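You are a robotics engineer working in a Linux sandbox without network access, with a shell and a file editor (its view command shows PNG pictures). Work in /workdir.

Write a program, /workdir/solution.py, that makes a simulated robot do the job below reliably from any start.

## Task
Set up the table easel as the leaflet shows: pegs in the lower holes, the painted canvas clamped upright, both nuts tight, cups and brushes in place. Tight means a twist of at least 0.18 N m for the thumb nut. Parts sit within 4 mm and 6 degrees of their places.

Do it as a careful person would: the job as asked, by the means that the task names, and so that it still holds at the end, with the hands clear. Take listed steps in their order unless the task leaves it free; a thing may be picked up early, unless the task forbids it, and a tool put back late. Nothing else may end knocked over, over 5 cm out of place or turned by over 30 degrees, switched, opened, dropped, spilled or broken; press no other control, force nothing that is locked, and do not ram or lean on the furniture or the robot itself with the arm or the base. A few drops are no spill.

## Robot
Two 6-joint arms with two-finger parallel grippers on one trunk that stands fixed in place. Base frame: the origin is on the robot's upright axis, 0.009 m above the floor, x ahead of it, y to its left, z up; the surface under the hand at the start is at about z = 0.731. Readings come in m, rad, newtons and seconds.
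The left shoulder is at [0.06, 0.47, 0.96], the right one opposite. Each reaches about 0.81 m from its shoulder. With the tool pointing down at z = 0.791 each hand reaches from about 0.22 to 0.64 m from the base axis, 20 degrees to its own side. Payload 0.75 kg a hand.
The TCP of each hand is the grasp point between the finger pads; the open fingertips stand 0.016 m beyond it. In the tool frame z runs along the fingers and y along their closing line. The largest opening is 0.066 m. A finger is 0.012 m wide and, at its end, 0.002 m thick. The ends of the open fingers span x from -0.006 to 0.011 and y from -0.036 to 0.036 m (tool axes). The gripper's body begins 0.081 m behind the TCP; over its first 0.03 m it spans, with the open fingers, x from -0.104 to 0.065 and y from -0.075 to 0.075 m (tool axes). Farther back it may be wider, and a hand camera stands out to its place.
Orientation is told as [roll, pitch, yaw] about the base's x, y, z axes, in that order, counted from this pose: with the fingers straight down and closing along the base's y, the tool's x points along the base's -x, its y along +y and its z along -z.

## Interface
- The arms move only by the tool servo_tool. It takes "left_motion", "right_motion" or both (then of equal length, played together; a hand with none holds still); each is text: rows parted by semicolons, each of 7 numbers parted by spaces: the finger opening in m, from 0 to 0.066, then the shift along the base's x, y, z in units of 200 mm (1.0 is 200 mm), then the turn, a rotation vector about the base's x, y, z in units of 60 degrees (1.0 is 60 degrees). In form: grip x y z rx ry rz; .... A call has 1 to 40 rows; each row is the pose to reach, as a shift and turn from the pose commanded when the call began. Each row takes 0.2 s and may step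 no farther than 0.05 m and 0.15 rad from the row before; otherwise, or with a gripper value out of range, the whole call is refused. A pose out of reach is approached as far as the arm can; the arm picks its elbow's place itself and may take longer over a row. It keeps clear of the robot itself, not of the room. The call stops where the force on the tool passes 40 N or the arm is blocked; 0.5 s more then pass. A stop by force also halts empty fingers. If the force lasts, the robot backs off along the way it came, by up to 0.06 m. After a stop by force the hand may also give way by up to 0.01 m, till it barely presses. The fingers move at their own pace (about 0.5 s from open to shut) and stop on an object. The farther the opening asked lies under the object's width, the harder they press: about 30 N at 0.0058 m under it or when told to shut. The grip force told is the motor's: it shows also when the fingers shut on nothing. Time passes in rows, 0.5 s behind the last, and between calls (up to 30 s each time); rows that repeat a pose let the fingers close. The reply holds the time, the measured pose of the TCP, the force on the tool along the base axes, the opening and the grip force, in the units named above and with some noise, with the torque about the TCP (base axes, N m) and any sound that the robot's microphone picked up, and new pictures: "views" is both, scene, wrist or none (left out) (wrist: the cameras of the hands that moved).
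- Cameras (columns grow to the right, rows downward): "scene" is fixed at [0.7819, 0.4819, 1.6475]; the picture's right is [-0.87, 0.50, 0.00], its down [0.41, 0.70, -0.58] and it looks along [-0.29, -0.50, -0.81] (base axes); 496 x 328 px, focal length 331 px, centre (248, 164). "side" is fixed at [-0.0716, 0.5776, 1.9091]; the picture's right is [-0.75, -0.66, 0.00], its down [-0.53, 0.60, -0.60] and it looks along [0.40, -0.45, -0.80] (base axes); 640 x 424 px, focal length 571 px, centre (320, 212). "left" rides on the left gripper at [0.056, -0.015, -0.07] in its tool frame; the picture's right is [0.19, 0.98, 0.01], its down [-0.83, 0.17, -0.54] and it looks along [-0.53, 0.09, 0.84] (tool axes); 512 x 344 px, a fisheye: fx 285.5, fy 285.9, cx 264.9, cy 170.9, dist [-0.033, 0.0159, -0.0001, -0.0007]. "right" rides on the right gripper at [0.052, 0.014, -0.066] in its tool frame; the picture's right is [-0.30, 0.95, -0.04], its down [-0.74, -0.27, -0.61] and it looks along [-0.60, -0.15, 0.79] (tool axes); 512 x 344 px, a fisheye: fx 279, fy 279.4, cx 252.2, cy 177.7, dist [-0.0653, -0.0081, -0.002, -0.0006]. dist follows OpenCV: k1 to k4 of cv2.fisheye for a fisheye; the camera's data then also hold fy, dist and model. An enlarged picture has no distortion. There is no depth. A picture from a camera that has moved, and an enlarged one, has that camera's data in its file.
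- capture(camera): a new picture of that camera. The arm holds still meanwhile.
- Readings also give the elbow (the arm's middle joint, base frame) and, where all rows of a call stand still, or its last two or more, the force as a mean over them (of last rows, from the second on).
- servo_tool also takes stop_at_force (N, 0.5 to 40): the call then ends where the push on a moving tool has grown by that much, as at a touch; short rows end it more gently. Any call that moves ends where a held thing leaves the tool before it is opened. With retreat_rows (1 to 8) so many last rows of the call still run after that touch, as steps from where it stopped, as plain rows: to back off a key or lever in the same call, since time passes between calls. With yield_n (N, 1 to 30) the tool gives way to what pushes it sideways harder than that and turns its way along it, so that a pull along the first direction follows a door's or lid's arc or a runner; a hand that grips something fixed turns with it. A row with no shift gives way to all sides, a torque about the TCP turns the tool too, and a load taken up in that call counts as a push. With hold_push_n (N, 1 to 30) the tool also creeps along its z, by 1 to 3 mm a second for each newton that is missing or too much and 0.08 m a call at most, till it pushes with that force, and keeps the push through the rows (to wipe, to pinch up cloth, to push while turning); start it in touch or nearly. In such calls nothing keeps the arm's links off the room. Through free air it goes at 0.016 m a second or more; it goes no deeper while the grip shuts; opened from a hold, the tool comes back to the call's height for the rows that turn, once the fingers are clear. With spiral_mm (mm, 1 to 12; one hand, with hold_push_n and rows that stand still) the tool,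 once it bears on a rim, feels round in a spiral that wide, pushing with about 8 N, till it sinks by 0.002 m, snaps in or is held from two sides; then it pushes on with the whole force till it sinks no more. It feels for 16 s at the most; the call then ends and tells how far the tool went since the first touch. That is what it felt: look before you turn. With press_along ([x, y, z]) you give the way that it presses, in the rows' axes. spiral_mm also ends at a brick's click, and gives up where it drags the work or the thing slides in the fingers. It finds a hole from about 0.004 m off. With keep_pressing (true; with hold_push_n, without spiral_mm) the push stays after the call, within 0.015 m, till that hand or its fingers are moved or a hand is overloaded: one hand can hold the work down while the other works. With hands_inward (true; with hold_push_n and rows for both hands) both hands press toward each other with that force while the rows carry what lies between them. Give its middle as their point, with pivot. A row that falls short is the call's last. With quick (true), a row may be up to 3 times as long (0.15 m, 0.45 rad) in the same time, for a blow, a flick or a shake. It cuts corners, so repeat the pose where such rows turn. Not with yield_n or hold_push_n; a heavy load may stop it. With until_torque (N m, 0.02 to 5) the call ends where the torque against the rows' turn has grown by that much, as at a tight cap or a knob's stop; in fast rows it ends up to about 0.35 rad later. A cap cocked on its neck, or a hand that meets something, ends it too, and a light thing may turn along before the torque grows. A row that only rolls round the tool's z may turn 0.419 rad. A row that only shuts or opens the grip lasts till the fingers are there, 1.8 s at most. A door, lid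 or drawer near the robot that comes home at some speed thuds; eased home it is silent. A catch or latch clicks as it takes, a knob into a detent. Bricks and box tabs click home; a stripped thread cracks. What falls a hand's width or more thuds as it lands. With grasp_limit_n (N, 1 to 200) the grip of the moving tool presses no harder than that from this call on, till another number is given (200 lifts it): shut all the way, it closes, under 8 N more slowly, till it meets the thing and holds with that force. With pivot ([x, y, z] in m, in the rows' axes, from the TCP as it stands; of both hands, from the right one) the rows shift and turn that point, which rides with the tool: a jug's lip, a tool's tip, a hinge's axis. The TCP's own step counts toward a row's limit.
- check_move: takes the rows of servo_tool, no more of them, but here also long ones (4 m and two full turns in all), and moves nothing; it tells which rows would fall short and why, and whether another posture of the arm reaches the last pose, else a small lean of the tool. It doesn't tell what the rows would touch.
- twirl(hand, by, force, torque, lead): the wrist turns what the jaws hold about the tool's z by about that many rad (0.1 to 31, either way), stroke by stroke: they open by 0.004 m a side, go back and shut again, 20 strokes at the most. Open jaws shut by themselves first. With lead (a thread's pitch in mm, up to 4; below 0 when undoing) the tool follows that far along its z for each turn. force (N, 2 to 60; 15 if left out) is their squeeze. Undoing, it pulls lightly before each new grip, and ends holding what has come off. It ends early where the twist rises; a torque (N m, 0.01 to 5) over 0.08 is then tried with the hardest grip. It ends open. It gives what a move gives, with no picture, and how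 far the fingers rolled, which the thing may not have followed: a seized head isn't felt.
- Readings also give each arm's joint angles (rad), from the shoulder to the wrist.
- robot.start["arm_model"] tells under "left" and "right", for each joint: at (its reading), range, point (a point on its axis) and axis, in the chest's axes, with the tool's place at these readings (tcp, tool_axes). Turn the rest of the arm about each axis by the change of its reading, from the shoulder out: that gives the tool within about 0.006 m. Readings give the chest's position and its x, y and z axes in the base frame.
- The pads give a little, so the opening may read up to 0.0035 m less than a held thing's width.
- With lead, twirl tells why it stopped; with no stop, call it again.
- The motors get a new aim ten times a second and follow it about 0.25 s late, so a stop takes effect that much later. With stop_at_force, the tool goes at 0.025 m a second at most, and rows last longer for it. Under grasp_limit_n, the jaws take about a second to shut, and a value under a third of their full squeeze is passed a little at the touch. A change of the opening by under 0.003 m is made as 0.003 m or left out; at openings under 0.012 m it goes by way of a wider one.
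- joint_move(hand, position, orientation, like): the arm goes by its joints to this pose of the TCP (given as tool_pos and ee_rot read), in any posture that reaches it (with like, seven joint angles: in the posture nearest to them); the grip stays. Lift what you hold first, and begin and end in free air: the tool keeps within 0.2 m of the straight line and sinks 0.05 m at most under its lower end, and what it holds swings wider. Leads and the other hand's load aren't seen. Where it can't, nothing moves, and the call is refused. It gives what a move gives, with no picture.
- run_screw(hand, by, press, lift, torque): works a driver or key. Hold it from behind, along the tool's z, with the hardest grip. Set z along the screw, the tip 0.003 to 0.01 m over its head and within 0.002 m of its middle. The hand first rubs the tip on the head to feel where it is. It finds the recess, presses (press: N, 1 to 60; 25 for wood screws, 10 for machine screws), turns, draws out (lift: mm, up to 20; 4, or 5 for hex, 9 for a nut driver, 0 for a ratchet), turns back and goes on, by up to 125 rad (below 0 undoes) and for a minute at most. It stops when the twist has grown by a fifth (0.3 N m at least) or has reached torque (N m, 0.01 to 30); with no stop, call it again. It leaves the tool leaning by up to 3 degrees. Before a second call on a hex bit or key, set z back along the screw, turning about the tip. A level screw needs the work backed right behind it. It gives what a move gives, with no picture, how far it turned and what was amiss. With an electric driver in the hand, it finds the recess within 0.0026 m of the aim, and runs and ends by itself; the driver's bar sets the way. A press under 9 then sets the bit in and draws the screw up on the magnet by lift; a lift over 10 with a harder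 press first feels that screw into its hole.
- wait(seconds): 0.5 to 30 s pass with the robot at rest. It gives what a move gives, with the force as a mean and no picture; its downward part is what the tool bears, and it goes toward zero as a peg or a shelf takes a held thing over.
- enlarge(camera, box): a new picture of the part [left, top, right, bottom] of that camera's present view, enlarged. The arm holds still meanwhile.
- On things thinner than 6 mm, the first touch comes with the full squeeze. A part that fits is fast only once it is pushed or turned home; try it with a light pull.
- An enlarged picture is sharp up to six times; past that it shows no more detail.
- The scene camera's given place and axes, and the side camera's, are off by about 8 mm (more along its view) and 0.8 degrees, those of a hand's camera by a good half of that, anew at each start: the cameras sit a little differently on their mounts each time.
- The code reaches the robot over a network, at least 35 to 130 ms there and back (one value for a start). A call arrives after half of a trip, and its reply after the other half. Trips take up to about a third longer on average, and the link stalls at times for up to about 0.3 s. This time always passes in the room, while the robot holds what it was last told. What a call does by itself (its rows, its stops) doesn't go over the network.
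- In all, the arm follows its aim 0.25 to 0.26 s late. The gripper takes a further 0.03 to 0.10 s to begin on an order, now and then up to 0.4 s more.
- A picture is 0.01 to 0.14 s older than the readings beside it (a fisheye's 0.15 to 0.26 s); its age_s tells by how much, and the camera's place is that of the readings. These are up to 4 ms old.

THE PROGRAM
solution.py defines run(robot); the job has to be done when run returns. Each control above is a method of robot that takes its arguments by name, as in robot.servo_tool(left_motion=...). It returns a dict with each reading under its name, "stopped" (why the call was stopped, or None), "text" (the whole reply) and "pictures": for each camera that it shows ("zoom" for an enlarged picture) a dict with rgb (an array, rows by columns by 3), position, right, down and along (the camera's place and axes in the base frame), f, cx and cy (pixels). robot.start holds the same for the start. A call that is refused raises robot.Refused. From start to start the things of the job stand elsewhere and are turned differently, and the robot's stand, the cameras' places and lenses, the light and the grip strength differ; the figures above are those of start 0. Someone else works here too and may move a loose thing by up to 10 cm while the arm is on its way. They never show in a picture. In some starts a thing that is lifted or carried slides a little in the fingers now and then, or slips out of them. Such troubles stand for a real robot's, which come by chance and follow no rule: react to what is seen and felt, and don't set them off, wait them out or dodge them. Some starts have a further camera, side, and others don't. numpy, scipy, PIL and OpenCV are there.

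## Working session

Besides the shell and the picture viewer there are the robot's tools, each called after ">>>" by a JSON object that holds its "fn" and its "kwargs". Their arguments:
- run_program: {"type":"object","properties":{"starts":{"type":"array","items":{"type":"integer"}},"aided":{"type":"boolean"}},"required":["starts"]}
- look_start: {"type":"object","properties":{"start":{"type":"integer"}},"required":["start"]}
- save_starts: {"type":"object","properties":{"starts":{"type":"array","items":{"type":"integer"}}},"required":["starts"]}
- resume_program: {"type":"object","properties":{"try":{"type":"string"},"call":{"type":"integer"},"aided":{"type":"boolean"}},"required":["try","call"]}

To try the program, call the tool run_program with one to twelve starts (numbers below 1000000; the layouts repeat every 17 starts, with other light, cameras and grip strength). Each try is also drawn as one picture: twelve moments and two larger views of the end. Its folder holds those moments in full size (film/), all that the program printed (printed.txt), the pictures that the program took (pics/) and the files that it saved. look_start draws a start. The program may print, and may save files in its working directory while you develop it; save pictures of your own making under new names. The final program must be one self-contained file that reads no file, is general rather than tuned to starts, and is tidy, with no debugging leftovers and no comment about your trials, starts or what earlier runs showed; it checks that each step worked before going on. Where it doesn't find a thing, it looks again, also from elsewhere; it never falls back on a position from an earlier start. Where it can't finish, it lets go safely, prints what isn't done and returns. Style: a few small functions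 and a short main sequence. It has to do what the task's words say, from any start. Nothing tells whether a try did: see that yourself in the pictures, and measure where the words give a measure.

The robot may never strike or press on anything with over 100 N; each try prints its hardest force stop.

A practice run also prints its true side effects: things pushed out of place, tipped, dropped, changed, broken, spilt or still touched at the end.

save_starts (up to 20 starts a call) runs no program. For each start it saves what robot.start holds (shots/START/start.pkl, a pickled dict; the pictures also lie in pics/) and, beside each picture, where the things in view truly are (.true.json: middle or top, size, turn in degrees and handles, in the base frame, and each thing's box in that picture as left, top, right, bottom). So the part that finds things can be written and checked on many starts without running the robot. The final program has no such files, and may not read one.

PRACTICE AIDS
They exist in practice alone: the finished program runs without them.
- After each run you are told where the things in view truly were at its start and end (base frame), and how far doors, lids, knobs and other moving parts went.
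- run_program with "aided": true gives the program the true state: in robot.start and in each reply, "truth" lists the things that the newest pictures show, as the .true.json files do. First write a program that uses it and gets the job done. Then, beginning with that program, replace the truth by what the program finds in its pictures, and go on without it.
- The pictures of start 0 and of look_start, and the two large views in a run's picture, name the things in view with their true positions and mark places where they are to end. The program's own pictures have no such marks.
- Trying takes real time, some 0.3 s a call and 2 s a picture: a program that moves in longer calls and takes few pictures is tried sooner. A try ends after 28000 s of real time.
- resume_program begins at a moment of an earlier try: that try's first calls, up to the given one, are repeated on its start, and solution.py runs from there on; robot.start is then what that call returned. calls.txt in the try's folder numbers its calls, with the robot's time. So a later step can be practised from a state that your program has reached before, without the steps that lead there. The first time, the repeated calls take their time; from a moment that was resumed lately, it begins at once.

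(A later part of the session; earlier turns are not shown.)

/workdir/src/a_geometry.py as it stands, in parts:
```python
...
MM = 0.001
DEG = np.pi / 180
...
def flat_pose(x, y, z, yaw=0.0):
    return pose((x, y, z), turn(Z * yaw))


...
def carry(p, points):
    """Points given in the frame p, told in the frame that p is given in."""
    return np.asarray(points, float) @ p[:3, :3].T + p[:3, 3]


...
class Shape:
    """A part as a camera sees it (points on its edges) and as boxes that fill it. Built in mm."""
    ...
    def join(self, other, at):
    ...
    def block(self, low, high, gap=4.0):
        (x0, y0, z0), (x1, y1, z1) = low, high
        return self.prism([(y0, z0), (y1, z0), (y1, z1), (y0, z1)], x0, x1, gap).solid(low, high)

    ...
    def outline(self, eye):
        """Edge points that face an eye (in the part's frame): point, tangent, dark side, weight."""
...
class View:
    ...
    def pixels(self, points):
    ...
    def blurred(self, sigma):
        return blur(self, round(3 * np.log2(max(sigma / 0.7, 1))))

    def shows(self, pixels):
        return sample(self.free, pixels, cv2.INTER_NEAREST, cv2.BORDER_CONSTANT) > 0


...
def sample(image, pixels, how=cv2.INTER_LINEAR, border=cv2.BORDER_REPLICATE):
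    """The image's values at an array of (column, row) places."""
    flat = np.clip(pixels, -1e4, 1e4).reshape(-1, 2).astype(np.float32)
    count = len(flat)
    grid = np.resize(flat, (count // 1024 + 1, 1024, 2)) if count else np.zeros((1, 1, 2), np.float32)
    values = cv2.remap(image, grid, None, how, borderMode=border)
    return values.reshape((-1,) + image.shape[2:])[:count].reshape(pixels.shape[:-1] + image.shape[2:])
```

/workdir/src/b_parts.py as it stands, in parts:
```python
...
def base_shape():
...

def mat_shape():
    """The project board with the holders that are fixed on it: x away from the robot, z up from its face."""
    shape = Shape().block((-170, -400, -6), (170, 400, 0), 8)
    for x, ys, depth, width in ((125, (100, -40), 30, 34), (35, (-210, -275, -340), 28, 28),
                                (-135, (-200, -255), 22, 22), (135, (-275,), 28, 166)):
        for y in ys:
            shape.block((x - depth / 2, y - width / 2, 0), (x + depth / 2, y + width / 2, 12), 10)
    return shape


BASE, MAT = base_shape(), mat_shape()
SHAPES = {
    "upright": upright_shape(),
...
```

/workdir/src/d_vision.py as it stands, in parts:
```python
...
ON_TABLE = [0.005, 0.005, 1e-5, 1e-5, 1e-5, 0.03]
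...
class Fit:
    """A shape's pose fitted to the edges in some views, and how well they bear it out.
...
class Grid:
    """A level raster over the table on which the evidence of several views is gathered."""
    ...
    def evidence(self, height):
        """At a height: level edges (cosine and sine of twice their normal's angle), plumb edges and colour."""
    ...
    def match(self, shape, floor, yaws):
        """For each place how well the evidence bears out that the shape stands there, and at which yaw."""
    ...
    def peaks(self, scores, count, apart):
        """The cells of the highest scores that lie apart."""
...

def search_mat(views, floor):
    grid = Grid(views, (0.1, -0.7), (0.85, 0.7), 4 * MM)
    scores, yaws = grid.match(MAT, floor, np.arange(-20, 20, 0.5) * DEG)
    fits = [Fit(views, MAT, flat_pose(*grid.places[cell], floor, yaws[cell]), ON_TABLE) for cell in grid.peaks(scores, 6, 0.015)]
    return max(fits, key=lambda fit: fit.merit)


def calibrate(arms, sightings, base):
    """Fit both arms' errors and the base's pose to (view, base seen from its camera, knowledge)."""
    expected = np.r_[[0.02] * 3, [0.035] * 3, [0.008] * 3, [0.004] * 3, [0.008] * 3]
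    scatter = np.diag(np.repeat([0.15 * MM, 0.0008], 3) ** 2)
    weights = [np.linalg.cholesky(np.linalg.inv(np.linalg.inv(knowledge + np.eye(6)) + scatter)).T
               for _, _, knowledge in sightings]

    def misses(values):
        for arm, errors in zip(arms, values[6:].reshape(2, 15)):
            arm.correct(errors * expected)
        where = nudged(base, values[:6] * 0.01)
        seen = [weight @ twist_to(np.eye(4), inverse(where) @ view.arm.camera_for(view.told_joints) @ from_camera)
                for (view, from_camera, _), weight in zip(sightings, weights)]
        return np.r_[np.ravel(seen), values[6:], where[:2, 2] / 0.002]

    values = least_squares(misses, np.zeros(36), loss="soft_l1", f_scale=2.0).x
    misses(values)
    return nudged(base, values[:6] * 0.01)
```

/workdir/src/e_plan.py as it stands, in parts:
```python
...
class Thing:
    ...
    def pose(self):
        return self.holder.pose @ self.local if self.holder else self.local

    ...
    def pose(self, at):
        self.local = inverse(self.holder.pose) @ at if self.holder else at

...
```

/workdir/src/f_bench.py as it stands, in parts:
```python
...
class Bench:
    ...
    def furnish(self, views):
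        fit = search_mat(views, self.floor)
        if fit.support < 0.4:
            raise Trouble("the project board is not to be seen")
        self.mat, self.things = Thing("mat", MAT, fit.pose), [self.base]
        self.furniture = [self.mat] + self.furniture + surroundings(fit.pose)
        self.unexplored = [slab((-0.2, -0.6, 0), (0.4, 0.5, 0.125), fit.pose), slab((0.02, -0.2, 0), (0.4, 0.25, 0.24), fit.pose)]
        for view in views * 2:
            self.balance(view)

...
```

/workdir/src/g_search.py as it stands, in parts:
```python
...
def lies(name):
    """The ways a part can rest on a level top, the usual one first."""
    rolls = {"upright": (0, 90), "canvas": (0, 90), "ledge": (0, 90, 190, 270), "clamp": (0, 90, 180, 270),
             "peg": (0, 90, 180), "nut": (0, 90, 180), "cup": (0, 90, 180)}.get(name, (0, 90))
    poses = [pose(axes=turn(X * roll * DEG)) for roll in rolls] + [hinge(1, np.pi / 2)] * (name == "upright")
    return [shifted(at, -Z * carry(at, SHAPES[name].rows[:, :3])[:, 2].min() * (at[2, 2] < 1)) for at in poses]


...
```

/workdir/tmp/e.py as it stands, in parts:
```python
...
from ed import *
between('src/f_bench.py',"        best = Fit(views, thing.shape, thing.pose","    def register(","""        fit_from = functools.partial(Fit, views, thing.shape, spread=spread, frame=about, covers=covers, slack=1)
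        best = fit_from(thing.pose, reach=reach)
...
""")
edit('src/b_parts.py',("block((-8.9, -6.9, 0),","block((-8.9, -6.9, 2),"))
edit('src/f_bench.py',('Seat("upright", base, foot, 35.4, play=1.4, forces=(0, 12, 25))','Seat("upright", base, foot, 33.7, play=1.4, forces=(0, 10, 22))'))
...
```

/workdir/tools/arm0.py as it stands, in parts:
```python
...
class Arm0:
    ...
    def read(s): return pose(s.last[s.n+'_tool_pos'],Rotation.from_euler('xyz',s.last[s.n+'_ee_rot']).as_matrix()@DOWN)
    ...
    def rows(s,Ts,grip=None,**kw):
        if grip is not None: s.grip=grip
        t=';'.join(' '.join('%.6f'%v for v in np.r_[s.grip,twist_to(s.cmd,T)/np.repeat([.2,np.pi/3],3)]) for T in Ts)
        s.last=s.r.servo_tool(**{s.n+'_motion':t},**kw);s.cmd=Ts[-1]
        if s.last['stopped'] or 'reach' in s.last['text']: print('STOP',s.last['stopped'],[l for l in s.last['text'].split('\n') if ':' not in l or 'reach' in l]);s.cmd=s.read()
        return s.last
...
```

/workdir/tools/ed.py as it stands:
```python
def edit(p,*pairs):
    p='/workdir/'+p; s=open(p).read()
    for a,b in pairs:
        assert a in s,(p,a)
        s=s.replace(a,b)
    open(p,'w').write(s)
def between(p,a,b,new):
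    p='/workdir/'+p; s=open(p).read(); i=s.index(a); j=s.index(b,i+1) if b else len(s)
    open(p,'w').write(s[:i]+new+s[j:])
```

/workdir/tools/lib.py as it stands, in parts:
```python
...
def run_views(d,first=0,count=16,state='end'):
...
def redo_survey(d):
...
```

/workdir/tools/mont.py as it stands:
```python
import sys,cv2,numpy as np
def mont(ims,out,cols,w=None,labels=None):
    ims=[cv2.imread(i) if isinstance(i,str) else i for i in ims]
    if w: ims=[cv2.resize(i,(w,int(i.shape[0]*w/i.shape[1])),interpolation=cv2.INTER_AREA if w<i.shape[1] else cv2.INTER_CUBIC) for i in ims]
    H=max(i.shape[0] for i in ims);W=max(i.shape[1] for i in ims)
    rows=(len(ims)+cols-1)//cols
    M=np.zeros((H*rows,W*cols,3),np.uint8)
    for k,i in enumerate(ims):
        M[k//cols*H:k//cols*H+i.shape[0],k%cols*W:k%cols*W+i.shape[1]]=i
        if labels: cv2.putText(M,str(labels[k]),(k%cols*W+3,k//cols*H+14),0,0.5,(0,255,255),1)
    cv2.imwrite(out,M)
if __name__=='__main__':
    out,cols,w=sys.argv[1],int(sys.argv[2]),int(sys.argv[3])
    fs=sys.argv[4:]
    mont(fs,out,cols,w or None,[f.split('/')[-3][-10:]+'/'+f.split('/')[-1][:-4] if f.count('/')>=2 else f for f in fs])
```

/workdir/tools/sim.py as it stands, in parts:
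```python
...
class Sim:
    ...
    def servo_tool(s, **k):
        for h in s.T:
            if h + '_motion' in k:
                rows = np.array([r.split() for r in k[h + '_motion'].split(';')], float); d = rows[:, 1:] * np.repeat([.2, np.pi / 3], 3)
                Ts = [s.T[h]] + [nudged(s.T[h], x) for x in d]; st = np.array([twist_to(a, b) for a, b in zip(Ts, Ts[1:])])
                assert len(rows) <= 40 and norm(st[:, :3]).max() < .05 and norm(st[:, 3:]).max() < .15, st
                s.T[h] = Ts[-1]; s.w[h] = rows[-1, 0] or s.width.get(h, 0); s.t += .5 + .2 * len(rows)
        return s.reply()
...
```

View /workdir/tmp/m.png

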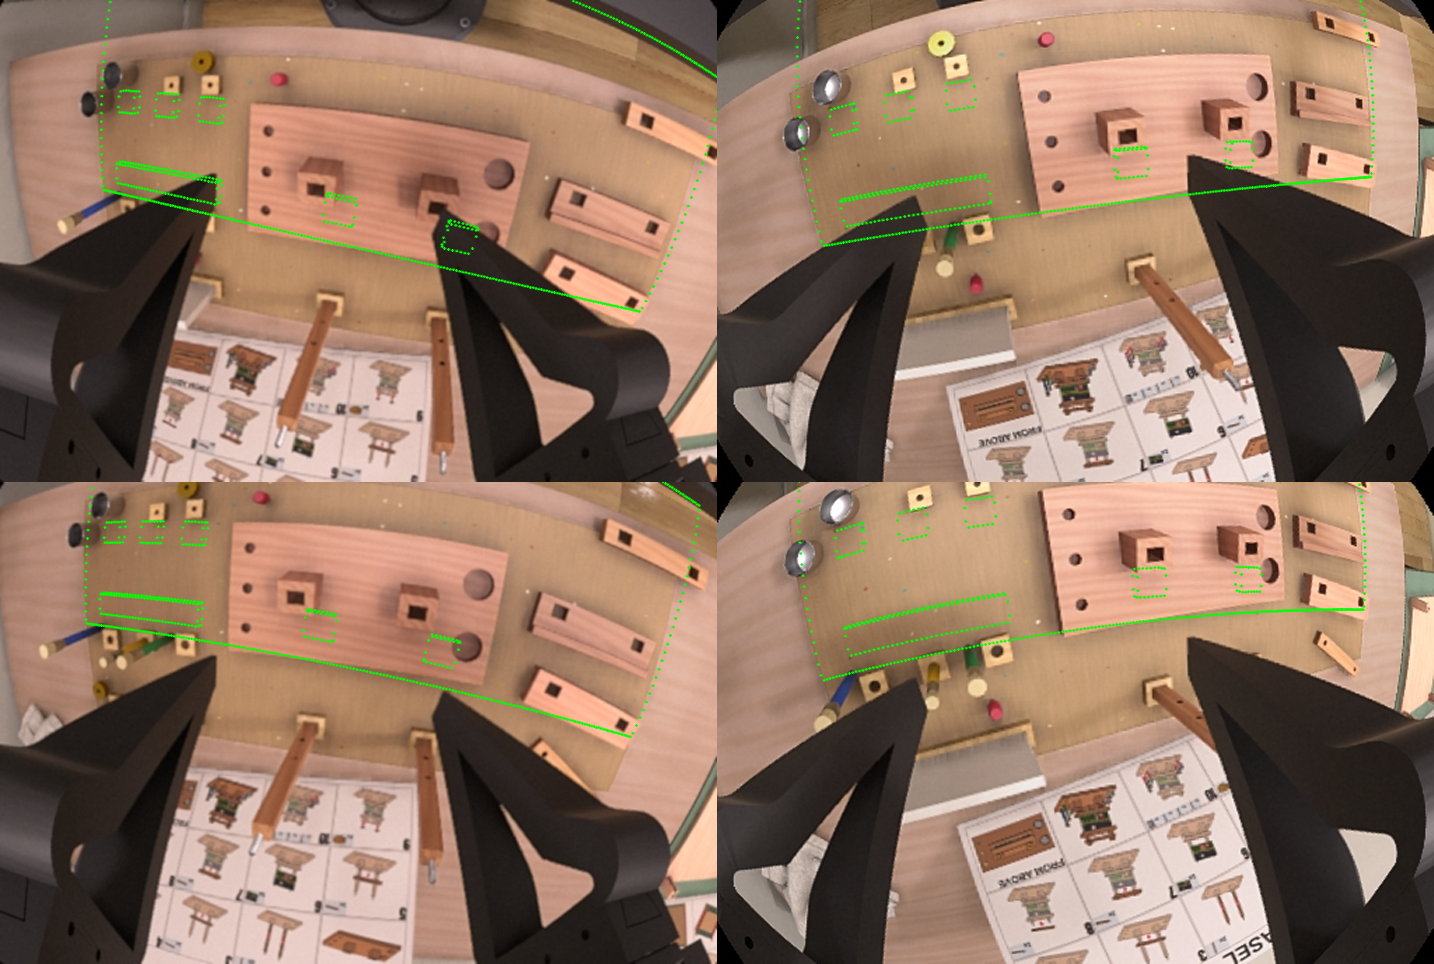

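```bash
cd /workdir && cat > tmp/m2.py <<'E'
exec(open('/workdir/tools/lib.py').read())
H=Shape(); H.rows=MAT.rows[MAT.rows[:,2]>.001]
D=sorted(glob.glob('runs/04[3457]_*'))
for d in D[int(sys.argv[1])::2]:
    try: b,V=run_views(d) if os.path.exists(d+'/state_end.pkl') else redo_survey(d)
    except Exception as e: print(d,e); continue
    grid = Grid(V, (0.1, -0.7), (0.85, 0.7), 3 * MM)
    scores, yaws = grid.match(H, b.floor, np.arange(-20, 20, 0.5) * DEG); out=[]
    for cell in grid.peaks(scores, 3, 0.015):
        f=Fit(V, MAT, flat_pose(*grid.places[cell], b.floor, yaws[cell]), ON_TABLE)
        out.append(f"{(f.pose[:2,3]/MM).round()} {scores[cell]:.2f} s{f.support:.2f} m{f.merit:.2f}")
    print(d[5:], *out, sep=' | ', flush=True)
E
python tmp/m2.py 0 > tmp/o0.txt & python tmp/m2.py 1; wait; cat tmp/o0.txt
```

```text
043_start1 | [ 478. -104.] 0.71 s0.30 m0.32 | [ 465. -104.] 0.61 s0.29 m0.28 | [292. 221.] 0.58 s0.29 m0.28
043_start3 | [441. -10.] 0.68 s0.25 m0.33 | [363. 181.] 0.56 s0.32 m0.30 | [432. -18.] 0.54 s0.25 m0.24
043_start5 | [393. -63.] 0.66 s0.34 m0.33 | [325. 218.] 0.65 s0.30 m0.29 | [330. 281.] 0.63 s0.29 m0.29
043_start7 | [295. 196.] 0.62 s0.30 m0.29 | [298. 559.] 0.60 s0.38 m0.51 | [291. 245.] 0.58 s0.31 m0.31
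044_start11 | [312. 195.] 0.63 s0.31 m0.29 | [312. 208.] 0.60 s0.30 m0.29 | [310. 146.] 0.60 s0.30 m0.27
044_start13 | [435.  67.] 0.72 s0.33 m0.33 | [119. 231.] 0.66 s0.31 m0.33 | [120. 216.] 0.65 s0.30 m0.33
044_start15 | [454. -21.] 0.61 s0.28 m0.33 | [109. 327.] 0.60 s0.22 m0.32 | [295. 281.] 0.59 s0.29 m0.27
044_start9 | [288. 233.] 0.64 s0.29 m0.31 | [270. 264.] 0.63 s0.30 m0.29 | [255. 335.] 0.62 s0.29 m0.28
045_start11 | [308. 204.] 0.62 s0.28 m0.30 | [307. 146.] 0.61 s0.31 m0.27 | [431. -67.] 0.60 s0.36 m0.39
045_start14 | [393. -80.] 0.66 s0.31 m0.37 | [315. 157.] 0.62 s0.27 m0.26 | [197.  88.] 0.62 s0.26 m0.26
045_start5 | [324. 217.] 0.65 s0.29 m0.28 | [393. -63.] 0.65 s0.33 m0.32 | [330. 284.] 0.63 s0.30 m0.29
045_start9 | [264. 338.] 0.63 s0.28 m0.28 | [269. 265.] 0.61 s0.31 m0.28 | [289. 239.] 0.61 s0.30 m0.30
047_start19 | [100. 150.] 0.67 s0.35 m0.30 | [101. 136.] 0.66 s0.36 m0.32 | [100. 164.] 0.66 s0.40 m0.33
047_start37 | [439.  -8.] 0.68 s0.25 m0.34 | [368. 183.] 0.56 s0.29 m0.28 | [190. 236.] 0.55 s0.26 m0.28
043_start0 | [482. -31.] 0.62 s0.30 m0.35 | [168. -45.] 0.62 s0.43 m0.36 | [170. -21.] 0.60 s0.44 m0.37
043_start2 | [105.  51.] 0.59 s0.33 m0.28 | [105.  31.] 0.59 s0.36 m0.32 | [103.  96.] 0.58 s0.34 m0.30
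043_start4 | [313. 310.] 0.61 s0.29 m0.27 | [301. 323.] 0.57 s0.28 m0.25 | [432.  49.] 0.57 s0.33 m0.34
043_start6 | [284. 281.] 0.59 s0.29 m0.31 | [281. 267.] 0.58 s0.29 m0.31 | [281. 296.] 0.57 s0.27 m0.29
044_start10 | [345. 204.] 0.63 s0.33 m0.32 | [187. 208.] 0.59 s0.33 m0.35 | [336. 243.] 0.58 s0.31 m0.28
044_start12 | [462. -51.] 0.53 s0.29 m0.26 | [256. 175.] 0.52 s0.29 m0.28 | [345. 515.] 0.52 s0.30 m0.36
044_start14 | [316. 155.] 0.63 s0.27 m0.26 | [393. -81.] 0.63 s0.31 m0.36 | [196.  88.] 0.61 s0.26 m0.26
044_start16 | [431. -45.] 0.62 s0.33 m0.30 | [173. 163.] 0.56 s0.29 m0.29 | [175. 186.] 0.56 s0.27 m0.28
045_start1 | [ 478. -105.] 0.73 s0.32 m0.35 | [ 465. -105.] 0.60 s0.30 m0.26 | [254. 155.] 0.58 s0.30 m0.32
045_start12 | [343. 514.] 0.53 s0.29 m0.35 | [466. -42.] 0.53 s0.32 m0.31 | [255. 173.] 0.52 s0.31 m0.29
045_start16 | [430. -46.] 0.63 s0.33 m0.30 | [322. 205.] 0.58 s0.27 m0.27 | [172. 159.] 0.56 s0.28 m0.27
045_start7 | [295. 196.] 0.62 s0.31 m0.31 | [299. 559.] 0.59 s0.37 m0.51 | [292. 244.] 0.58 s0.32 m0.33
047_start1 | [ 478. -104.] 0.71 s0.30 m0.32 | [293. 230.] 0.58 s0.29 m0.27 | [ 464. -112.] 0.58 s0.28 m0.27
047_start23 | [148. -20.] 0.60 s0.38 m0.33 | [462.  -8.] 0.60 s0.26 m0.29 | [144. -52.] 0.58 s0.40 m0.34
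```

```bash
cd /workdir && for s in 1 37 23; do echo == $s; awk '/STATE s0/{f=1} f' runs/047_start$s/log.txt | grep -E 'STEP|DROPPED|TRUTH|likeliest|search|TROUBLE|plan|found_at|CALL' | grep -v "'go'\]" | sed -E "s/\['[_<].*'(fetch|confirm)'/[\1/; s/ +/ /g; s/ cpu[0-9]+//; s/moved \[[^]]*\]//; s/ y \[[^]]*\]//" | cut -c1-190 | awk '{k=$1 $4 $5; if (!(k==p && $1=="plan")) print; p=k}' | head -75; done
```

```text
== 1
STEP 0 upright [130 t277]
 plan [137 t295] upright 4.5 left pad [ 0. 8. 188.] z [ 0. 0.95 -0.31] seat
 plan [155 t329] upright 0.28 left pad [ 0. 8. 188.] z [ 0. 0.95 -0.31] seat
STEP 1 upright [193 t380]
 plan [201 t398] upright 1.02 right pad [ 0. -7. 66.] z [ 0. -0.87 -0.5 ] seat
 plan [215 t419] upright 0.19 right pad [ 0. -7. 66.] z [ 0. -0.87 -0.5 ] seat
 TROUBLE [241 t460] ('the upright sticks',) ['_run_code', '<module>', 'run', 'install', 'set_down', 'run']
 plan [241 t460] upright 0.19 right pad [-0. -7. 66.] z [-0.01 -0.86 -0.52] seat
 TROUBLE [269 t507] ('the upright sticks',) ['_run_code', '<module>', 'run', 'install', 'set_down', 'run']
 plan [269 t507] upright 0.19 right pad [-0. -8. 66.] z [-0.01 -0.85 -0.53] seat
STEP 2 cross rail [315 t577]
 plan [323 t594] cross rail 1.65 right pad [-78. 0. 9.] z [ 0.59 0. -0.81] seat
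CALL 345 servo_tool ['heard: thud, thud']
DROPPED cross rail [0.24 0.27 0.13] [346 t629]
 TRUTH 1 [([-0.201, 0.614, 0.007], -92.0, 0, [-0.745, -0.731])]
 likeliest cross rail (False,) 0.51 [431. 185. 745.] 65 tilt 6
 11 search cross rail  sup 0.34 199 0.37
 likeliest cross rail (True,) 0.45 [312. 124. 761.] -83 tilt 98
 12 search cross rail  sup 0.37 244 0.39
 TRUTH 2 [([-0.201, 0.614, 0.007], -92.0, 0, [-0.745, -0.731])]
 likeliest cross rail (False,) 0.41 [635. -75. 744.] 89 tilt 3
 13 search cross rail  sup 0.37 241 0.45
 likeliest cross rail (True,) 0.57 [ 303. -110. 756.] -91 tilt 90
 14 search cross rail  sup 0.58 252 0.55
 TROUBLE [467 t840] ('the cross rail is not to be found',) ['_run_code', '<module>', 'run', 'install', 'loose_part', 'look_for']
 k = sum(t.fitted for t in b.things); save(b, f's{k}'); log('STEP', k, seat.name, now()); return f(b, seat, *a)
STEP 2 yellow brush [467 t840]
 plan [473 t852] yellow brush 0.7 right pad [ 1. 0. 31.] z [ 0.21 0. -0.98] seat
DROPPED yellow brush [ 0.5 -0.32 0.08] [495 t882]
 TRUTH 3 [([0.422, -0.359, 0.752], -76.0, 90, [-0.002, 0.016])]
 likeliest yellow brush (False,) 0.33 [ 475. -340. 752.] 5 tilt 2
 15 search yellow brush  sup 0.36 225 0.32
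 likeliest yellow brush (True,) 0.87 [ 480. -340. 752.] -75 tilt 89
 plan [530 t945] yellow brush 2.72 right pad [ 3. 0. 30.] z [-0.74 0. -0.67] seat
STEP 3 green brush [579 t1024]
 plan [585 t1031] green brush 0.64 right pad [-2. 0. 31.] z [-0.41 0. -0.91] seat
CALL 600 servo_tool ['heard: thud']
DROPPED green brush [ 0.56 -0.23 0.2 ] [601 t1055]
 TRUTH 4 [([0.591, -0.116, 0.753], 14.0, 89, [-0.003, 0.018])]
 likeliest green brush (False,) 0.31 [ 604. -146. 745.] 5 tilt 4
 19 search green brush  sup 0.45 242 0.53
 likeliest green brush (True,) 0.79 [ 610. -161. 751.] -164 tilt 89
 plan [635 t1114] green brush inf left pad [ 0. 0. 39.] z [0. 0. 1.] 370
 TROUBLE [635 t1114] ('no hand can get the green brush to its place',) [fetch, 'make_room']
 plan [641 t1125] green brush inf left pad [ 0. 0. 39.] z [0. 0. 1.] 373
 TROUBLE [641 t1125] ('no hand can get the green brush to its place',) [fetch, 'make_room']
 plan [647 t1136] green brush inf left pad [ 0. 0. 39.] z [0. 0. 1.] 371
 TROUBLE [647 t1136] ('no hand can get the green brush to its place',) [fetch, 'make_room']
 plan [654 t1149] green brush inf left pad [ 0. 0. 39.] z [0. 0. 1.] 388
 TROUBLE [654 t1149] ('no hand can get the green brush to its place',) [fetch, 'make_room']
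 k = sum(t.fitted for t in b.things); save(b, f's{k}'); log('STEP', k, seat.name, now()); return f(b, seat, *a)
== 37
STEP 0 upright [136 t286]
 plan [145 t305] upright 1.02 left pad [ 0. -6. 65.] z [ 0. -0.74 -0.67] seat
 plan [162 t332] upright 0.21 left pad [ 0. -6. 65.] z [ 0. -0.74 -0.67] seat
STEP 1 upright [197 t382]
 plan [205 t399] upright 1.15 right pad [ 0. -7. 66.] z [ 0. -0.87 -0.5 ] seat
 TROUBLE [208 t404] ('the upright is not where it should be',) [fetch, 'take', 'update']
 plan [214 t413] upright 1.32 right pad [ 0. 6. 110.] z [ 0. 0.74 -0.67] seat
 plan [227 t431] upright 0.17 right pad [ 0. 6. 110.] z [ 0. 0.74 -0.67] seat
STEP 2 cross rail [266 t490]
 plan [274 t507] cross rail 1.55 left pad [-78. 0. 9.] z [ 0.59 0. -0.81] seat
STEP 3 peg [328 t588]
 plan [336 t603] peg 0.95 left pad [-1. 0. 25.] z [-0.5 0. -0.87] seat
 plan [347 t623] peg 0.4 left pad [-1. 0. 25.] z [-0.5 0. -0.87] seat
DROPPED peg [ 0.33 -0. 0.04] [354 t634]
 plan [362 t648] peg 0.98 right pad [ 1. 0. 25.] z [ 0.5 0. -0.87] seat
 plan [373 t663] peg 0.51 right pad [ 1. 0. 25.] z [ 0.5 0. -0.87] seat
STEP 4 peg [407 t719]
 TRUTH 1 [([0.284, -0.001, 0.753], 84.0, 94, [-0.007, 0.01]), ([0.286, -0.228, 0.768], 96.0, 0, [-0.001, 0.033]), ([0.286, -0.228, 0.809], 95.0, 1, [0.04, 0.074]), ([0.387, 0.032, 0.84], 96.
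 likeliest peg (False,) 0.41 [293. -12. 755.] -1 tilt 2
 15 search peg  sup 0.5 138 0.51
 likeliest peg (True,) 0.72 [302. 9. 754.] -51 tilt 93
 15 search peg  sup 0.94 169 0.95
 plan [452 t810] peg 6.91 right pad [ 2. 0. 32.] z [ 0.95 0. -0.31] seat
 plan [462 t837] peg 1.31 right pad [ 2. 0. 32.] z [ 0.95 0. -0.31] seat
DROPPED peg [ 0.33 -0.04 0.06] [469 t850]
 TRUTH 2 [([0.29, -0.031, 0.754], 97.0, 96, [-0.01, 0.014]), ([0.416, 0.031, 0.835], 94.0, 82, [0.071, 0.095])]
 likeliest peg (False,) 0.53 [297. -35. 750.] 20 tilt 1
 16 search peg  sup 0.44 134 0.48
 likeliest peg (True,) 0.76 [312. -29. 757.] -79 tilt 97
 plan [506 t922] peg 15.17 right pad [ 2. 0. 33.] z [ 0.98 0. -0.21] 400
 plan [519 t959] peg inf left pad [ 0. 0. 29.] z [0. 0. 1.] None
 TROUBLE [519 t959] ('there is no room to lay the peg down',) [fetch, 'lay_down']
 plan [519 t959] peg inf left pad [ 0. 0. 29.] z [0. 0. 1.] None
 TROUBLE [519 t959] ('there is no room to lay the peg down',) [fetch, 'lay_down']
 plan [519 t959] peg inf left pad [ 0. 0. 29.] z [0. 0. 1.] None
 TROUBLE [519 t959] ('there is no room to lay the peg down',) [fetch, 'lay_down']
 plan [519 t959] peg inf left pad [ 0. 0. 29.] z [0. 0. 1.] None
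 TROUBLE [519 t959] ('there is no room to lay the peg down',) [fetch, 'lay_down']
 k = sum(t.fitted for t in b.things); save(b, f's{k}'); log('STEP', k, seat.name, now()); return f(b, seat, *a)
 TROUBLE [519 t959] ('there is no room to lay the peg down',) ['_run_module_as_main', '_run_code', '<module>', 'run', 'lay_down']
STEP 4 cup [519 t959]
CALL 524 servo_tool ['heard: thud']
DROPPED peg [ 0.38 -0.26 0.12] [525 t996]
 plan [531 t1004] cup 0.96 right pad [ 2. 0. 25.] z [ 0.74 0. -0.67] seat
 plan [545 t1025] cup 0.51 right pad [ 2. 0. 25.] z [ 0.74 0. -0.67] seat
STEP 5 cup [580 t1087]
 plan [587 t1101] cup 3.21 right pad [ 1. 0. 24.] z [ 0.21 0. -0.98] ('stand', [0.0, -0.056, 0.02])
 plan [598 t1117] cup 2.96 right pad [ 1. 0. 24.] z [ 0.21 0. -0.98] ('stand', [0.0, -0.056, 0.02])
DROPPED cup [ 0.36 -0.2 0.06] [601 t1124]
 TRUTH 3 [([0.363, -0.202, 0.77], -128.0, 0, [-0.001, 0.037]), ([0.387, 0.095, 0.778], -71.0, 0, [0.007, 0.045])]
 likeliest cup (False,) 0.82 [ 368. -203. 752.] 0 tilt 2
 plan [628 t1167] cup 3.14 right pad [ 0. 0. 24.] z [ 0. 0. -1.] ('stand', [0.0, -0.056, 0.02])
 plan [639 t1183] cup 2.96 right pad [ 0. 0. 24.] z [ 0. 0. -1.] ('stand', [0.0, -0.056, 0.02])
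 plan [653 t1202] cup 0.72 left pad [ 1. 0. 24.] z [ 0.41 0. -0.91] seat
 plan [665 t1226] cup 0.35 left pad [ 1. 0. 24.] z [ 0.41 0. -0.91] seat
STEP 6 yellow brush [703 t1295]
 plan [711 t1311] yellow brush 0.57 right pad [ 1. 0. 31.] z [ 0.21 0. -0.98] seat
DROPPED yellow brush [ 0.35 -0.25 0.06] [729 t1342]
 TRUTH 4 [([0.3, -0.303, 0.758], -45.0, 90, [-0.003, 0.014])]
 likeliest yellow brush (False,) 0.34 [336. -88. 751.] -8 tilt 1
 23 search yellow brush  sup 0.35 167 0.41
 likeliest yellow brush (True,) 0.75 [ 341. -268. 758.] -46 tilt 89
 plan [763 t1408] yellow brush 3.75 right pad [ 1. 0. 55.] z [ 0.99 0. -0.1 ] seat
== 23
STEP 0 upright [140 t290]
 plan [146 t301] upright 1.45 right pad [ 0. -7. 111.] z [ 0. -0.87 -0.5 ] seat
 plan [156 t321] upright 0.2 right pad [ 0. -7. 111.] z [ 0. -0.87 -0.5 ] seat
STEP 1 upright [196 t379]
 plan [204 t397] upright 1.2 left pad [ 0. -6. 65.] z [ 0. -0.74 -0.67] seat
 plan [217 t420] upright 0.24 left pad [ 0. -6. 65.] z [ 0. -0.74 -0.67] seat
STEP 2 cross rail [258 t477]
 plan [264 t486] cross rail 1.43 left pad [-78. 0. 9.] z [ 0.59 0. -0.81] seat
CALL 280 servo_tool ['heard: thud']
DROPPED cross rail [0.42 0.12 0.17] [281 t511]
 TRUTH 1 [([0.416, 0.171, 0.759], 69.0, 8, [0.0, 0.038])]
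 likeliest cross rail (False,) 0.59 [409. 170. 741.] 71 tilt 1
 7 search cross rail  sup 0.54 259 0.51
 likeliest cross rail (True,) 0.92 [411. 171. 752.] 69 tilt 8
 plan [315 t567] cross rail 1.45 left pad [-78. 0. 9.] z [ 0.59 0. -0.81] seat
STEP 3 peg [373 t648]
 plan [381 t667] peg 1.81 right pad [-2. 0. 26.] z [-0.81 0. -0.59] seat
 plan [397 t688] peg 0.83 right pad [-2. 0. 26.] z [-0.81 0. -0.59] seat
DROPPED peg [ 0.33 -0.21 0.06] [404 t700]
 plan [410 t709] peg 8.73 right pad [ 1. 0. 25.] z [ 0.31 0. -0.95] ('stand', [-0.078, 0.056, 0.02])
 plan [426 t735] peg 5.82 right pad [ 1. 0. 25.] z [ 0.31 0. -0.95] ('stand', [-0.078, 0.056, 0.02])
 plan [441 t765] peg 1.6 right pad [-2. 0. 26.] z [-0.87 0. -0.5 ] seat
 plan [451 t784] peg 0.75 right pad [-2. 0. 26.] z [-0.87 0. -0.5 ] seat
STEP 4 peg [496 t868]
 TRUTH 2 [([0.535, -0.26, 0.757], 90.0, 0, [0.0, 0.034]), ([0.387, -0.116, 0.78], -107.0, 0, [0.022, 0.057]), ([0.396, -0.199, 0.757], 152.0, 180, [0.0, 0.034]), ([0.387, -0.116, 0.795], -10
 likeliest peg (False,) 0.47 [ 395. -206. 738.] -1 tilt 1
 14 search peg  sup 0.55 135 0.6
 likeliest peg (True,) 0.77 [ 391. -200. 772.] 1 tilt 180
 plan [529 t926] peg 11.79 right pad [0. 1. 9.] z [0. 0.59 0.81] 60
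 plan [539 t958] peg 9.66 right pad [0. 1. 9.] z [0. 0.59 0.81] 180
CALL 541 servo_tool ['heard: thud']
DROPPED peg [ 0.46 -0.14 0.23] [542 t975]
 TRUTH 3 [([0.447, -0.11, 0.824], -106.0, 82, [0.072, 0.095]), ([0.387, -0.156, 0.762], 174.0, 120, [0.005, 0.039])]
 likeliest peg (False,) 0.29 [ 340. -346. 737.] 28 tilt 2
 15 search peg  sup 0.39 173 0.44
 likeliest peg (True,) 0.46 [ 374. -135. 774.] 18 tilt 91
 16 search peg  sup 0.55 169 0.56
 TRUTH 4 [([0.447, -0.11, 0.824], -106.0, 82, [0.072, 0.095]), ([0.387, -0.156, 0.762], 174.0, 120, [0.005, 0.039])]
 likeliest peg (False,) 0.36 [484. 318. 740.] -1 tilt 1
 17 search peg  sup 0.46 82 0.49
 likeliest peg (True,) 0.49 [ 394. -190. 768.] -158 tilt 91
 18 search peg  sup 0.34 137 0.43
 TROUBLE [662 t1196] ('the peg is not to be found',) ['_run_code', '<module>', 'run', 'install', 'loose_part', 'look_for']
 k = sum(t.fitted for t in b.things); save(b, f's{k}'); log('STEP', k, seat.name, now()); return f(b, seat, *a)
STEP 4 cup [662 t1196]
 plan [668 t1207] cup 0.5 right pad [ 0. 0. 24.] z [ 0. 0. -1.] seat
 plan [677 t1220] cup 0.32 right pad [ 0. 0. 24.] z [ 0. 0. -1.] seat
CALL 683 servo_tool ['heard: thud']
DROPPED cup [ 0.39 -0.16 0.09] [684 t1234]
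 plan [690 t1243] cup 0.52 right pad [ 0. 0. 24.] z [ 0. 0. -1.] seat
 plan [701 t1257] cup 0.32 right pad [ 0. 0. 24.] z [ 0. 0. -1.] seat
 TROUBLE [738 t1311] ('the cup sticks',) ['_run_code', '<module>', 'run', 'install', 'set_down', 'run']
 plan [738 t1311] cup 0.32 right pad [-2. 1. 24.] z [-0.04 0. -1. ] seat
 TROUBLE [775 t1362] ('the cup sticks',) ['_run_code', '<module>', 'run', 'install', 'set_down', 'run']
 plan [775 t1362] cup 3.17 right pad [-3. 2. 9.] z [-0.03 0. -1. ] ('stand', [-0.078, -0.056, 0.02])
 plan [804 t1396] cup 1.09 right pad [-1. 0. 24.] z [-0.21 0. -0.98] seat
 plan [813 t1408] cup 0.34 right pad [-1. 0. 24.] z [-0.21 0. -0.98] seat
 TROUBLE [850 t1462] ('the cup sticks',) ['_run_code', '<module>', 'run', 'install', 'set_down', 'run']
 plan [850 t1462] cup 0.39 right pad [-5. -1. 23.] z [-0.35 0. -0.94] seat
 TROUBLE [928 t1577] ('the cup does not sit right',) [confirm]
 k = sum(t.fitted for t in b.things); save(b, f's{k}'); log('STEP', k, seat.name, now()); return f(b, seat, *a)
STEP 4 green brush [928 t1577]
 plan [934 t1588] green brush 4.57 right pad [ 3. 0. 87.] z [ 0.74 0. -0.67] 37
DROPPED green brush [ 0.52 -0.28 0.06] [946 t1607]
 TRUTH 5 [([0.507, -0.286, 0.796], -61.0, 0, [0.0, 0.112])]
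 likeliest green brush (False,) 0.9 [ 502. -287. 738.] -1 tilt 0
 plan [973 t1649] green brush 4.63 right pad [ 2. 0. 86.] z [ 0.41 0. -0.91] 37
```

```bash
cd /workdir && cat > tmp/m3.py <<'E'
exec(open('/workdir/tools/lib.py').read())
ims=[]
for d in ('045_start16','044_start9','043_start2'):
    d='runs/'+d; b,V=run_views(d); mat=pickle.load(open(d+'/state_end.pkl','rb'))['furniture'][0][2]
    g = Grid(V, (0.22, -0.52), (0.70, 0.54), 3 * MM); P=np.insert(g.places,2,b.floor+.014,2)
    S=0;W=0
    for v in V:
        px=v.pixels(P); w=v.shows(px)[...,None]; S=S+sample(v.blurred(1),px)*w; W=W+w
    im=np.uint8(S/(W+1e-6))[...,::-1]; e=g.evidence(b.floor+.014); ev=np.uint8(np.dstack([np.clip(e[...,0],0,1),np.clip(-e[...,0],0,1),abs(e[...,1])])*255)
    row=[]
    for x in (im,ev):
        x=cv2.resize(x,None,fx=2,fy=2)
        if not row:
          for p in carry(mat,MAT.outline(Z*9)[0]): cv2.circle(x,(int((p[1]+.52)/.0015+.5),int((p[0]-.22)/.0015+.5)),0,(0,0,255))
        row.append(x)
    ims.append(np.hstack(row)); f=Fit(V,MAT,mat,ON_TABLE); print(mat[:2,3]/MM,f.support,f.merit)
cv2.imwrite('tmp/m.png',np.vstack(ims))
E
python tmp/m3.py
```

```text
[459.4  -50.22] 0.6635814472056636 0.7012064250248712
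[466.94  29.57] 0.7776971151823103 0.7388489753495603
[446.21  65.32] 0.7870072361195934 0.7469996713606378
```

View /workdir/tmp/m.png

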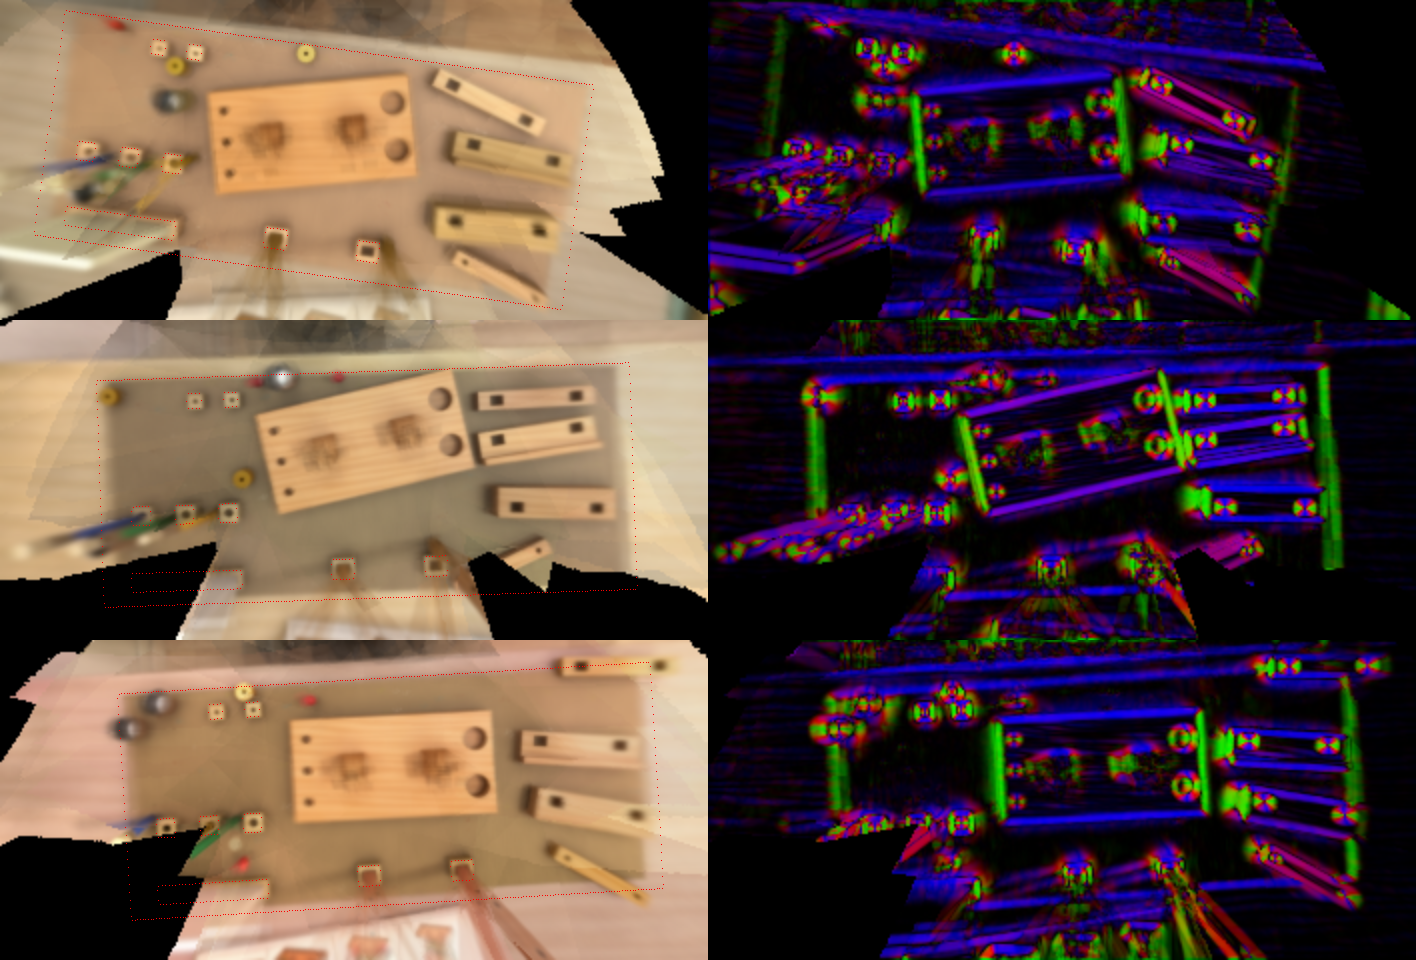

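```bash
cd /workdir && cat > tmp/e5.py <<'E'
import sys; sys.path.insert(0,'tools')
from ed import *
between('src/b_parts.py', 'def mat_shape', 'SHAPES = {', '''def holders_shape():
    """The square holders that are fixed on the project mat: x away from the robot, z up from its face."""
    shape = Shape()
    for x, ys, half in ((125, (100, -40), (15, 17)), (35, (-210, -275, -340), (14, 14)), (-135, (-200, -255), (11, 11))):
        for y in ys:
            shape.block((*np.subtract((x, y), half), 0), (*np.add((x, y), half), 12), 6)
    return shape


BASE, HOLDERS = base_shape(), holders_shape()
MAT = holders_shape().block((-170, -400, -6), (170, 400, 0), 8).block((121, -358, 0), (149, -192, 12), 10)
''')
between('src/d_vision.py', 'def search_mat', 'def calibrate', '''def search_mat(views, middle):
    """The best fit of the mat, on which the given point lies."""
    grid = Grid(views, middle[:2] - (0.35, 0.7), middle[:2] + (0.35, 0.7), 3 * MM)
    near = (abs(grid.places - middle[:2]) < (0.15, 0.3)).all(2)
    fits = []
    for shape in (HOLDERS, MAT):
        scores, yaws = grid.match(shape, middle[2], np.arange(-20, 20, 0.5) * DEG)
        fits += [Fit(views, MAT, flat_pose(*grid.places[cell], middle[2], yaws[cell]), ON_TABLE)
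                 for cell in grid.peaks(scores * near, 4, 0.015)]
    return max(fits, key=lambda fit: fit.merit)


''')
edit('src/f_bench.py', ('search_mat(views, self.floor)', 'search_mat(views, np.r_[self.base.pose[:2, 3], self.floor])'))
E
python tmp/e5.py; sed -i 's/^H=Shape.*/H=HOLDERS/; s/peaks(scores, 3/peaks(scores, 2/' tmp/m2.py; python tmp/m2.py 0 > tmp/o0.txt & python tmp/m2.py 1; wait; cat tmp/o0.txt
```

```text
043_start1 | [ 508. -104.] 0.49 s0.69 m0.71 | [304.  29.] 0.47 s0.32 m0.31
043_start3 | [471. -11.] 0.52 s0.79 m0.76 | [301. 216.] 0.42 s0.29 m0.29
043_start5 | [423. -64.] 0.51 s0.71 m0.71 | [289. 517.] 0.41 s0.32 m0.33
043_start7 | [445.   7.] 0.48 s0.74 m0.70 | [408. 329.] 0.39 s0.29 m0.27
044_start11 | [463. -69.] 0.58 s0.79 m0.74 | [479. 483.] 0.44 s0.28 m0.31
044_start13 | [465.  68.] 0.53 s0.69 m0.71 | [245. 386.] 0.42 s0.27 m0.25
044_start15 | [484. -17.] 0.46 s0.67 m0.68 | [248. 274.] 0.44 s0.29 m0.29
044_start9 | [223. 109.] 0.47 s0.30 m0.32 | [467.  30.] 0.46 s0.77 m0.73
045_start11 | [461. -69.] 0.61 s0.76 m0.76 | [473. 483.] 0.44 s0.27 m0.29
045_start14 | [422. -80.] 0.53 s0.68 m0.66 | [201. 196.] 0.45 s0.31 m0.37
045_start5 | [423. -64.] 0.51 s0.72 m0.72 | [273. 209.] 0.41 s0.30 m0.31
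045_start9 | [467.  30.] 0.49 s0.79 m0.74 | [285. 548.] 0.45 s0.40 m0.49
047_start19 | [447.  65.] 0.51 s0.65 m0.71 | [225.  22.] 0.40 s0.28 m0.28
047_start37 | [470. -10.] 0.49 s0.76 m0.72 | [439.  -6.] 0.41 s0.27 m0.33
043_start0 | [511. -32.] 0.47 s0.75 m0.72 | [286.  71.] 0.42 s0.28 m0.28
043_start2 | [446.  65.] 0.53 s0.77 m0.73 | [220. 174.] 0.43 s0.25 m0.26
043_start4 | [461.  52.] 0.62 s0.73 m0.74 | [235.  -2.] 0.43 s0.30 m0.28
043_start6 | [290. 131.] 0.50 s0.28 m0.26 | [293. 146.] 0.50 s0.29 m0.27
044_start10 | [471. -12.] 0.44 s0.80 m0.73 | [378. 179.] 0.44 s0.28 m0.28
044_start12 | [497. -48.] 0.48 s0.67 m0.65 | [276. 134.] 0.43 s0.26 m0.25
044_start14 | [422. -80.] 0.52 s0.70 m0.68 | [195. 234.] 0.45 s0.25 m0.25
044_start16 | [461. -50.] 0.54 s0.69 m0.71 | [296. 283.] 0.39 s0.27 m0.27
045_start1 | [ 508. -104.] 0.50 s0.70 m0.69 | [284.  75.] 0.48 s0.29 m0.27
045_start12 | [496. -48.] 0.49 s0.68 m0.71 | [278. 136.] 0.43 s0.27 m0.26
045_start16 | [459. -50.] 0.54 s0.68 m0.70 | [296. 283.] 0.40 s0.27 m0.27
045_start7 | [445.   7.] 0.48 s0.76 m0.72 | [407. 344.] 0.38 s0.27 m0.25
047_start1 | [ 507. -104.] 0.49 s0.66 m0.67 | [300.  25.] 0.46 s0.30 m0.30
047_start23 | [290. 124.] 0.44 s0.29 m0.27 | [492. -10.] 0.44 s0.65 m0.64
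```

```bash
cd /workdir && sed -i 's/< (0.15, 0.3)).all(2)/< (0.11, 0.25)).all(2)/' src/d_vision.py && cat > solution.py <<'E'
def run(robot):
    r = robot.start
    print(r['right_tool_pos'], r['right_width'], r['right_grasp_force'])
    for d in ((0,0,.1),(0,.1,0),(0,-.1,0),(0,.1,0),(0,-.1,0)):
        r = robot.servo_tool(right_motion='; '.join(f'0 {d[0]*k/2} {d[1]*k/2} {d[2]*k/2} 0 0 0' for k in range(1,11)))
        print(r['time_s'], r['right_tool_pos'], r['right_width'], r['stopped'])
E
```

```text
(no output)
```

>>> {"fn": "resume_program", "kwargs": {"try": "045_start16", "call": 517}}

```text
start 16: the program ran to its end; ended at 891 s after 5 calls; force stops 0; side effects: easel peg1 is still touched; picture: runs/049_start16/film.png
truly, at the start (base frame, m): easel base middle [0.415, -0.043, 0.785], turned -84.0 degrees; easel upright middle [0.587, 0.071, 0.871], turned 70.0 degrees; rest peg middle [0.585, -0.305, 0.771], turned -160.0 degrees; easel upright middle [0.576, -0.097, 0.871], turned 83.0 degrees; rest peg middle [0.259, -0.335, 0.771], turned -52.0 degrees; cross rail middle [0.366, 0.22, 0.761], turned 65.0 degrees; picture ledge middle [0.45, 0.255, 0.764], turned 79.0 degrees; top clamp middle [0.549, 0.227, 0.764], turned 86.0 degrees; head rail middle [0.633, 0.242, 0.76], turned -117.0 degrees; painted canvas middle [0.556, -0.332, 0.804], turned 83.0 degrees; dipper cup middle [0.37, -0.247, 0.773], turned -118.0 degrees; dipper cup middle [0.501, -0.359, 0.773], turned -139.0 degrees; blue stencil brush middle [0.458, -0.356, 0.814], turned -180.0 degrees; green stencil brush middle [0.47, -0.3, 0.809], turned 129.0 degrees; yellow stencil brush middle [0.459, -0.231, 0.804], turned 109.0 degrees; thumb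 nut middle [0.296, -0.055, 0.761], turned -112.0 degrees
truly, at the end (base frame, m): easel base middle [0.416, -0.043, 0.785], turned -84.0 degrees; easel upright middle [0.426, 0.019, 0.895], turned 96.0 degrees; easel upright middle [0.438, -0.101, 0.895], turned 96.0 degrees; rest peg middle [0.264, -0.332, 0.913], turned -51.0 degrees; cross rail middle [0.419, -0.043, 0.82], turned -84.0 degrees; picture ledge middle [0.45, 0.255, 0.764], turned 79.0 degrees; top clamp middle [0.549, 0.227, 0.764], turned 86.0 degrees; head rail middle [0.633, 0.242, 0.76], turned -117.0 degrees; painted canvas middle [0.349, -0.407, 0.804], turned 1.0 degrees; dipper cup middle [0.37, -0.247, 0.773], turned -118.0 degrees; dipper cup middle [0.501, -0.359, 0.773], turned -139.0 degrees; blue stencil brush middle [0.459, -0.356, 0.814], turned -180.0 degrees; green stencil brush middle [0.47, -0.3, 0.809], turned 129.0 degrees; yellow stencil brush middle [0.459, -0.231, 0.804], turned 109.0 degrees; thumb nut middle [0.296, -0.055, 0.761], turned -112.0 degrees; thumb nut middle [0.318, -0.252, 0.761], turned -75.0 degrees
[0.2602, -0.33, 0.8279] 0.0127 33.0
880.5 [0.2624, -0.3278, 0.9289] 0.0127 None
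883.1 [0.2652, -0.2302, 0.9346] 0.0127 None
885.6 [0.2649, -0.3242, 0.9314] 0.0125 None
888.1 [0.265, -0.2302, 0.9319] 0.0125 None
890.7 [0.2651, -0.3266, 0.9331] 0.0125 None
```

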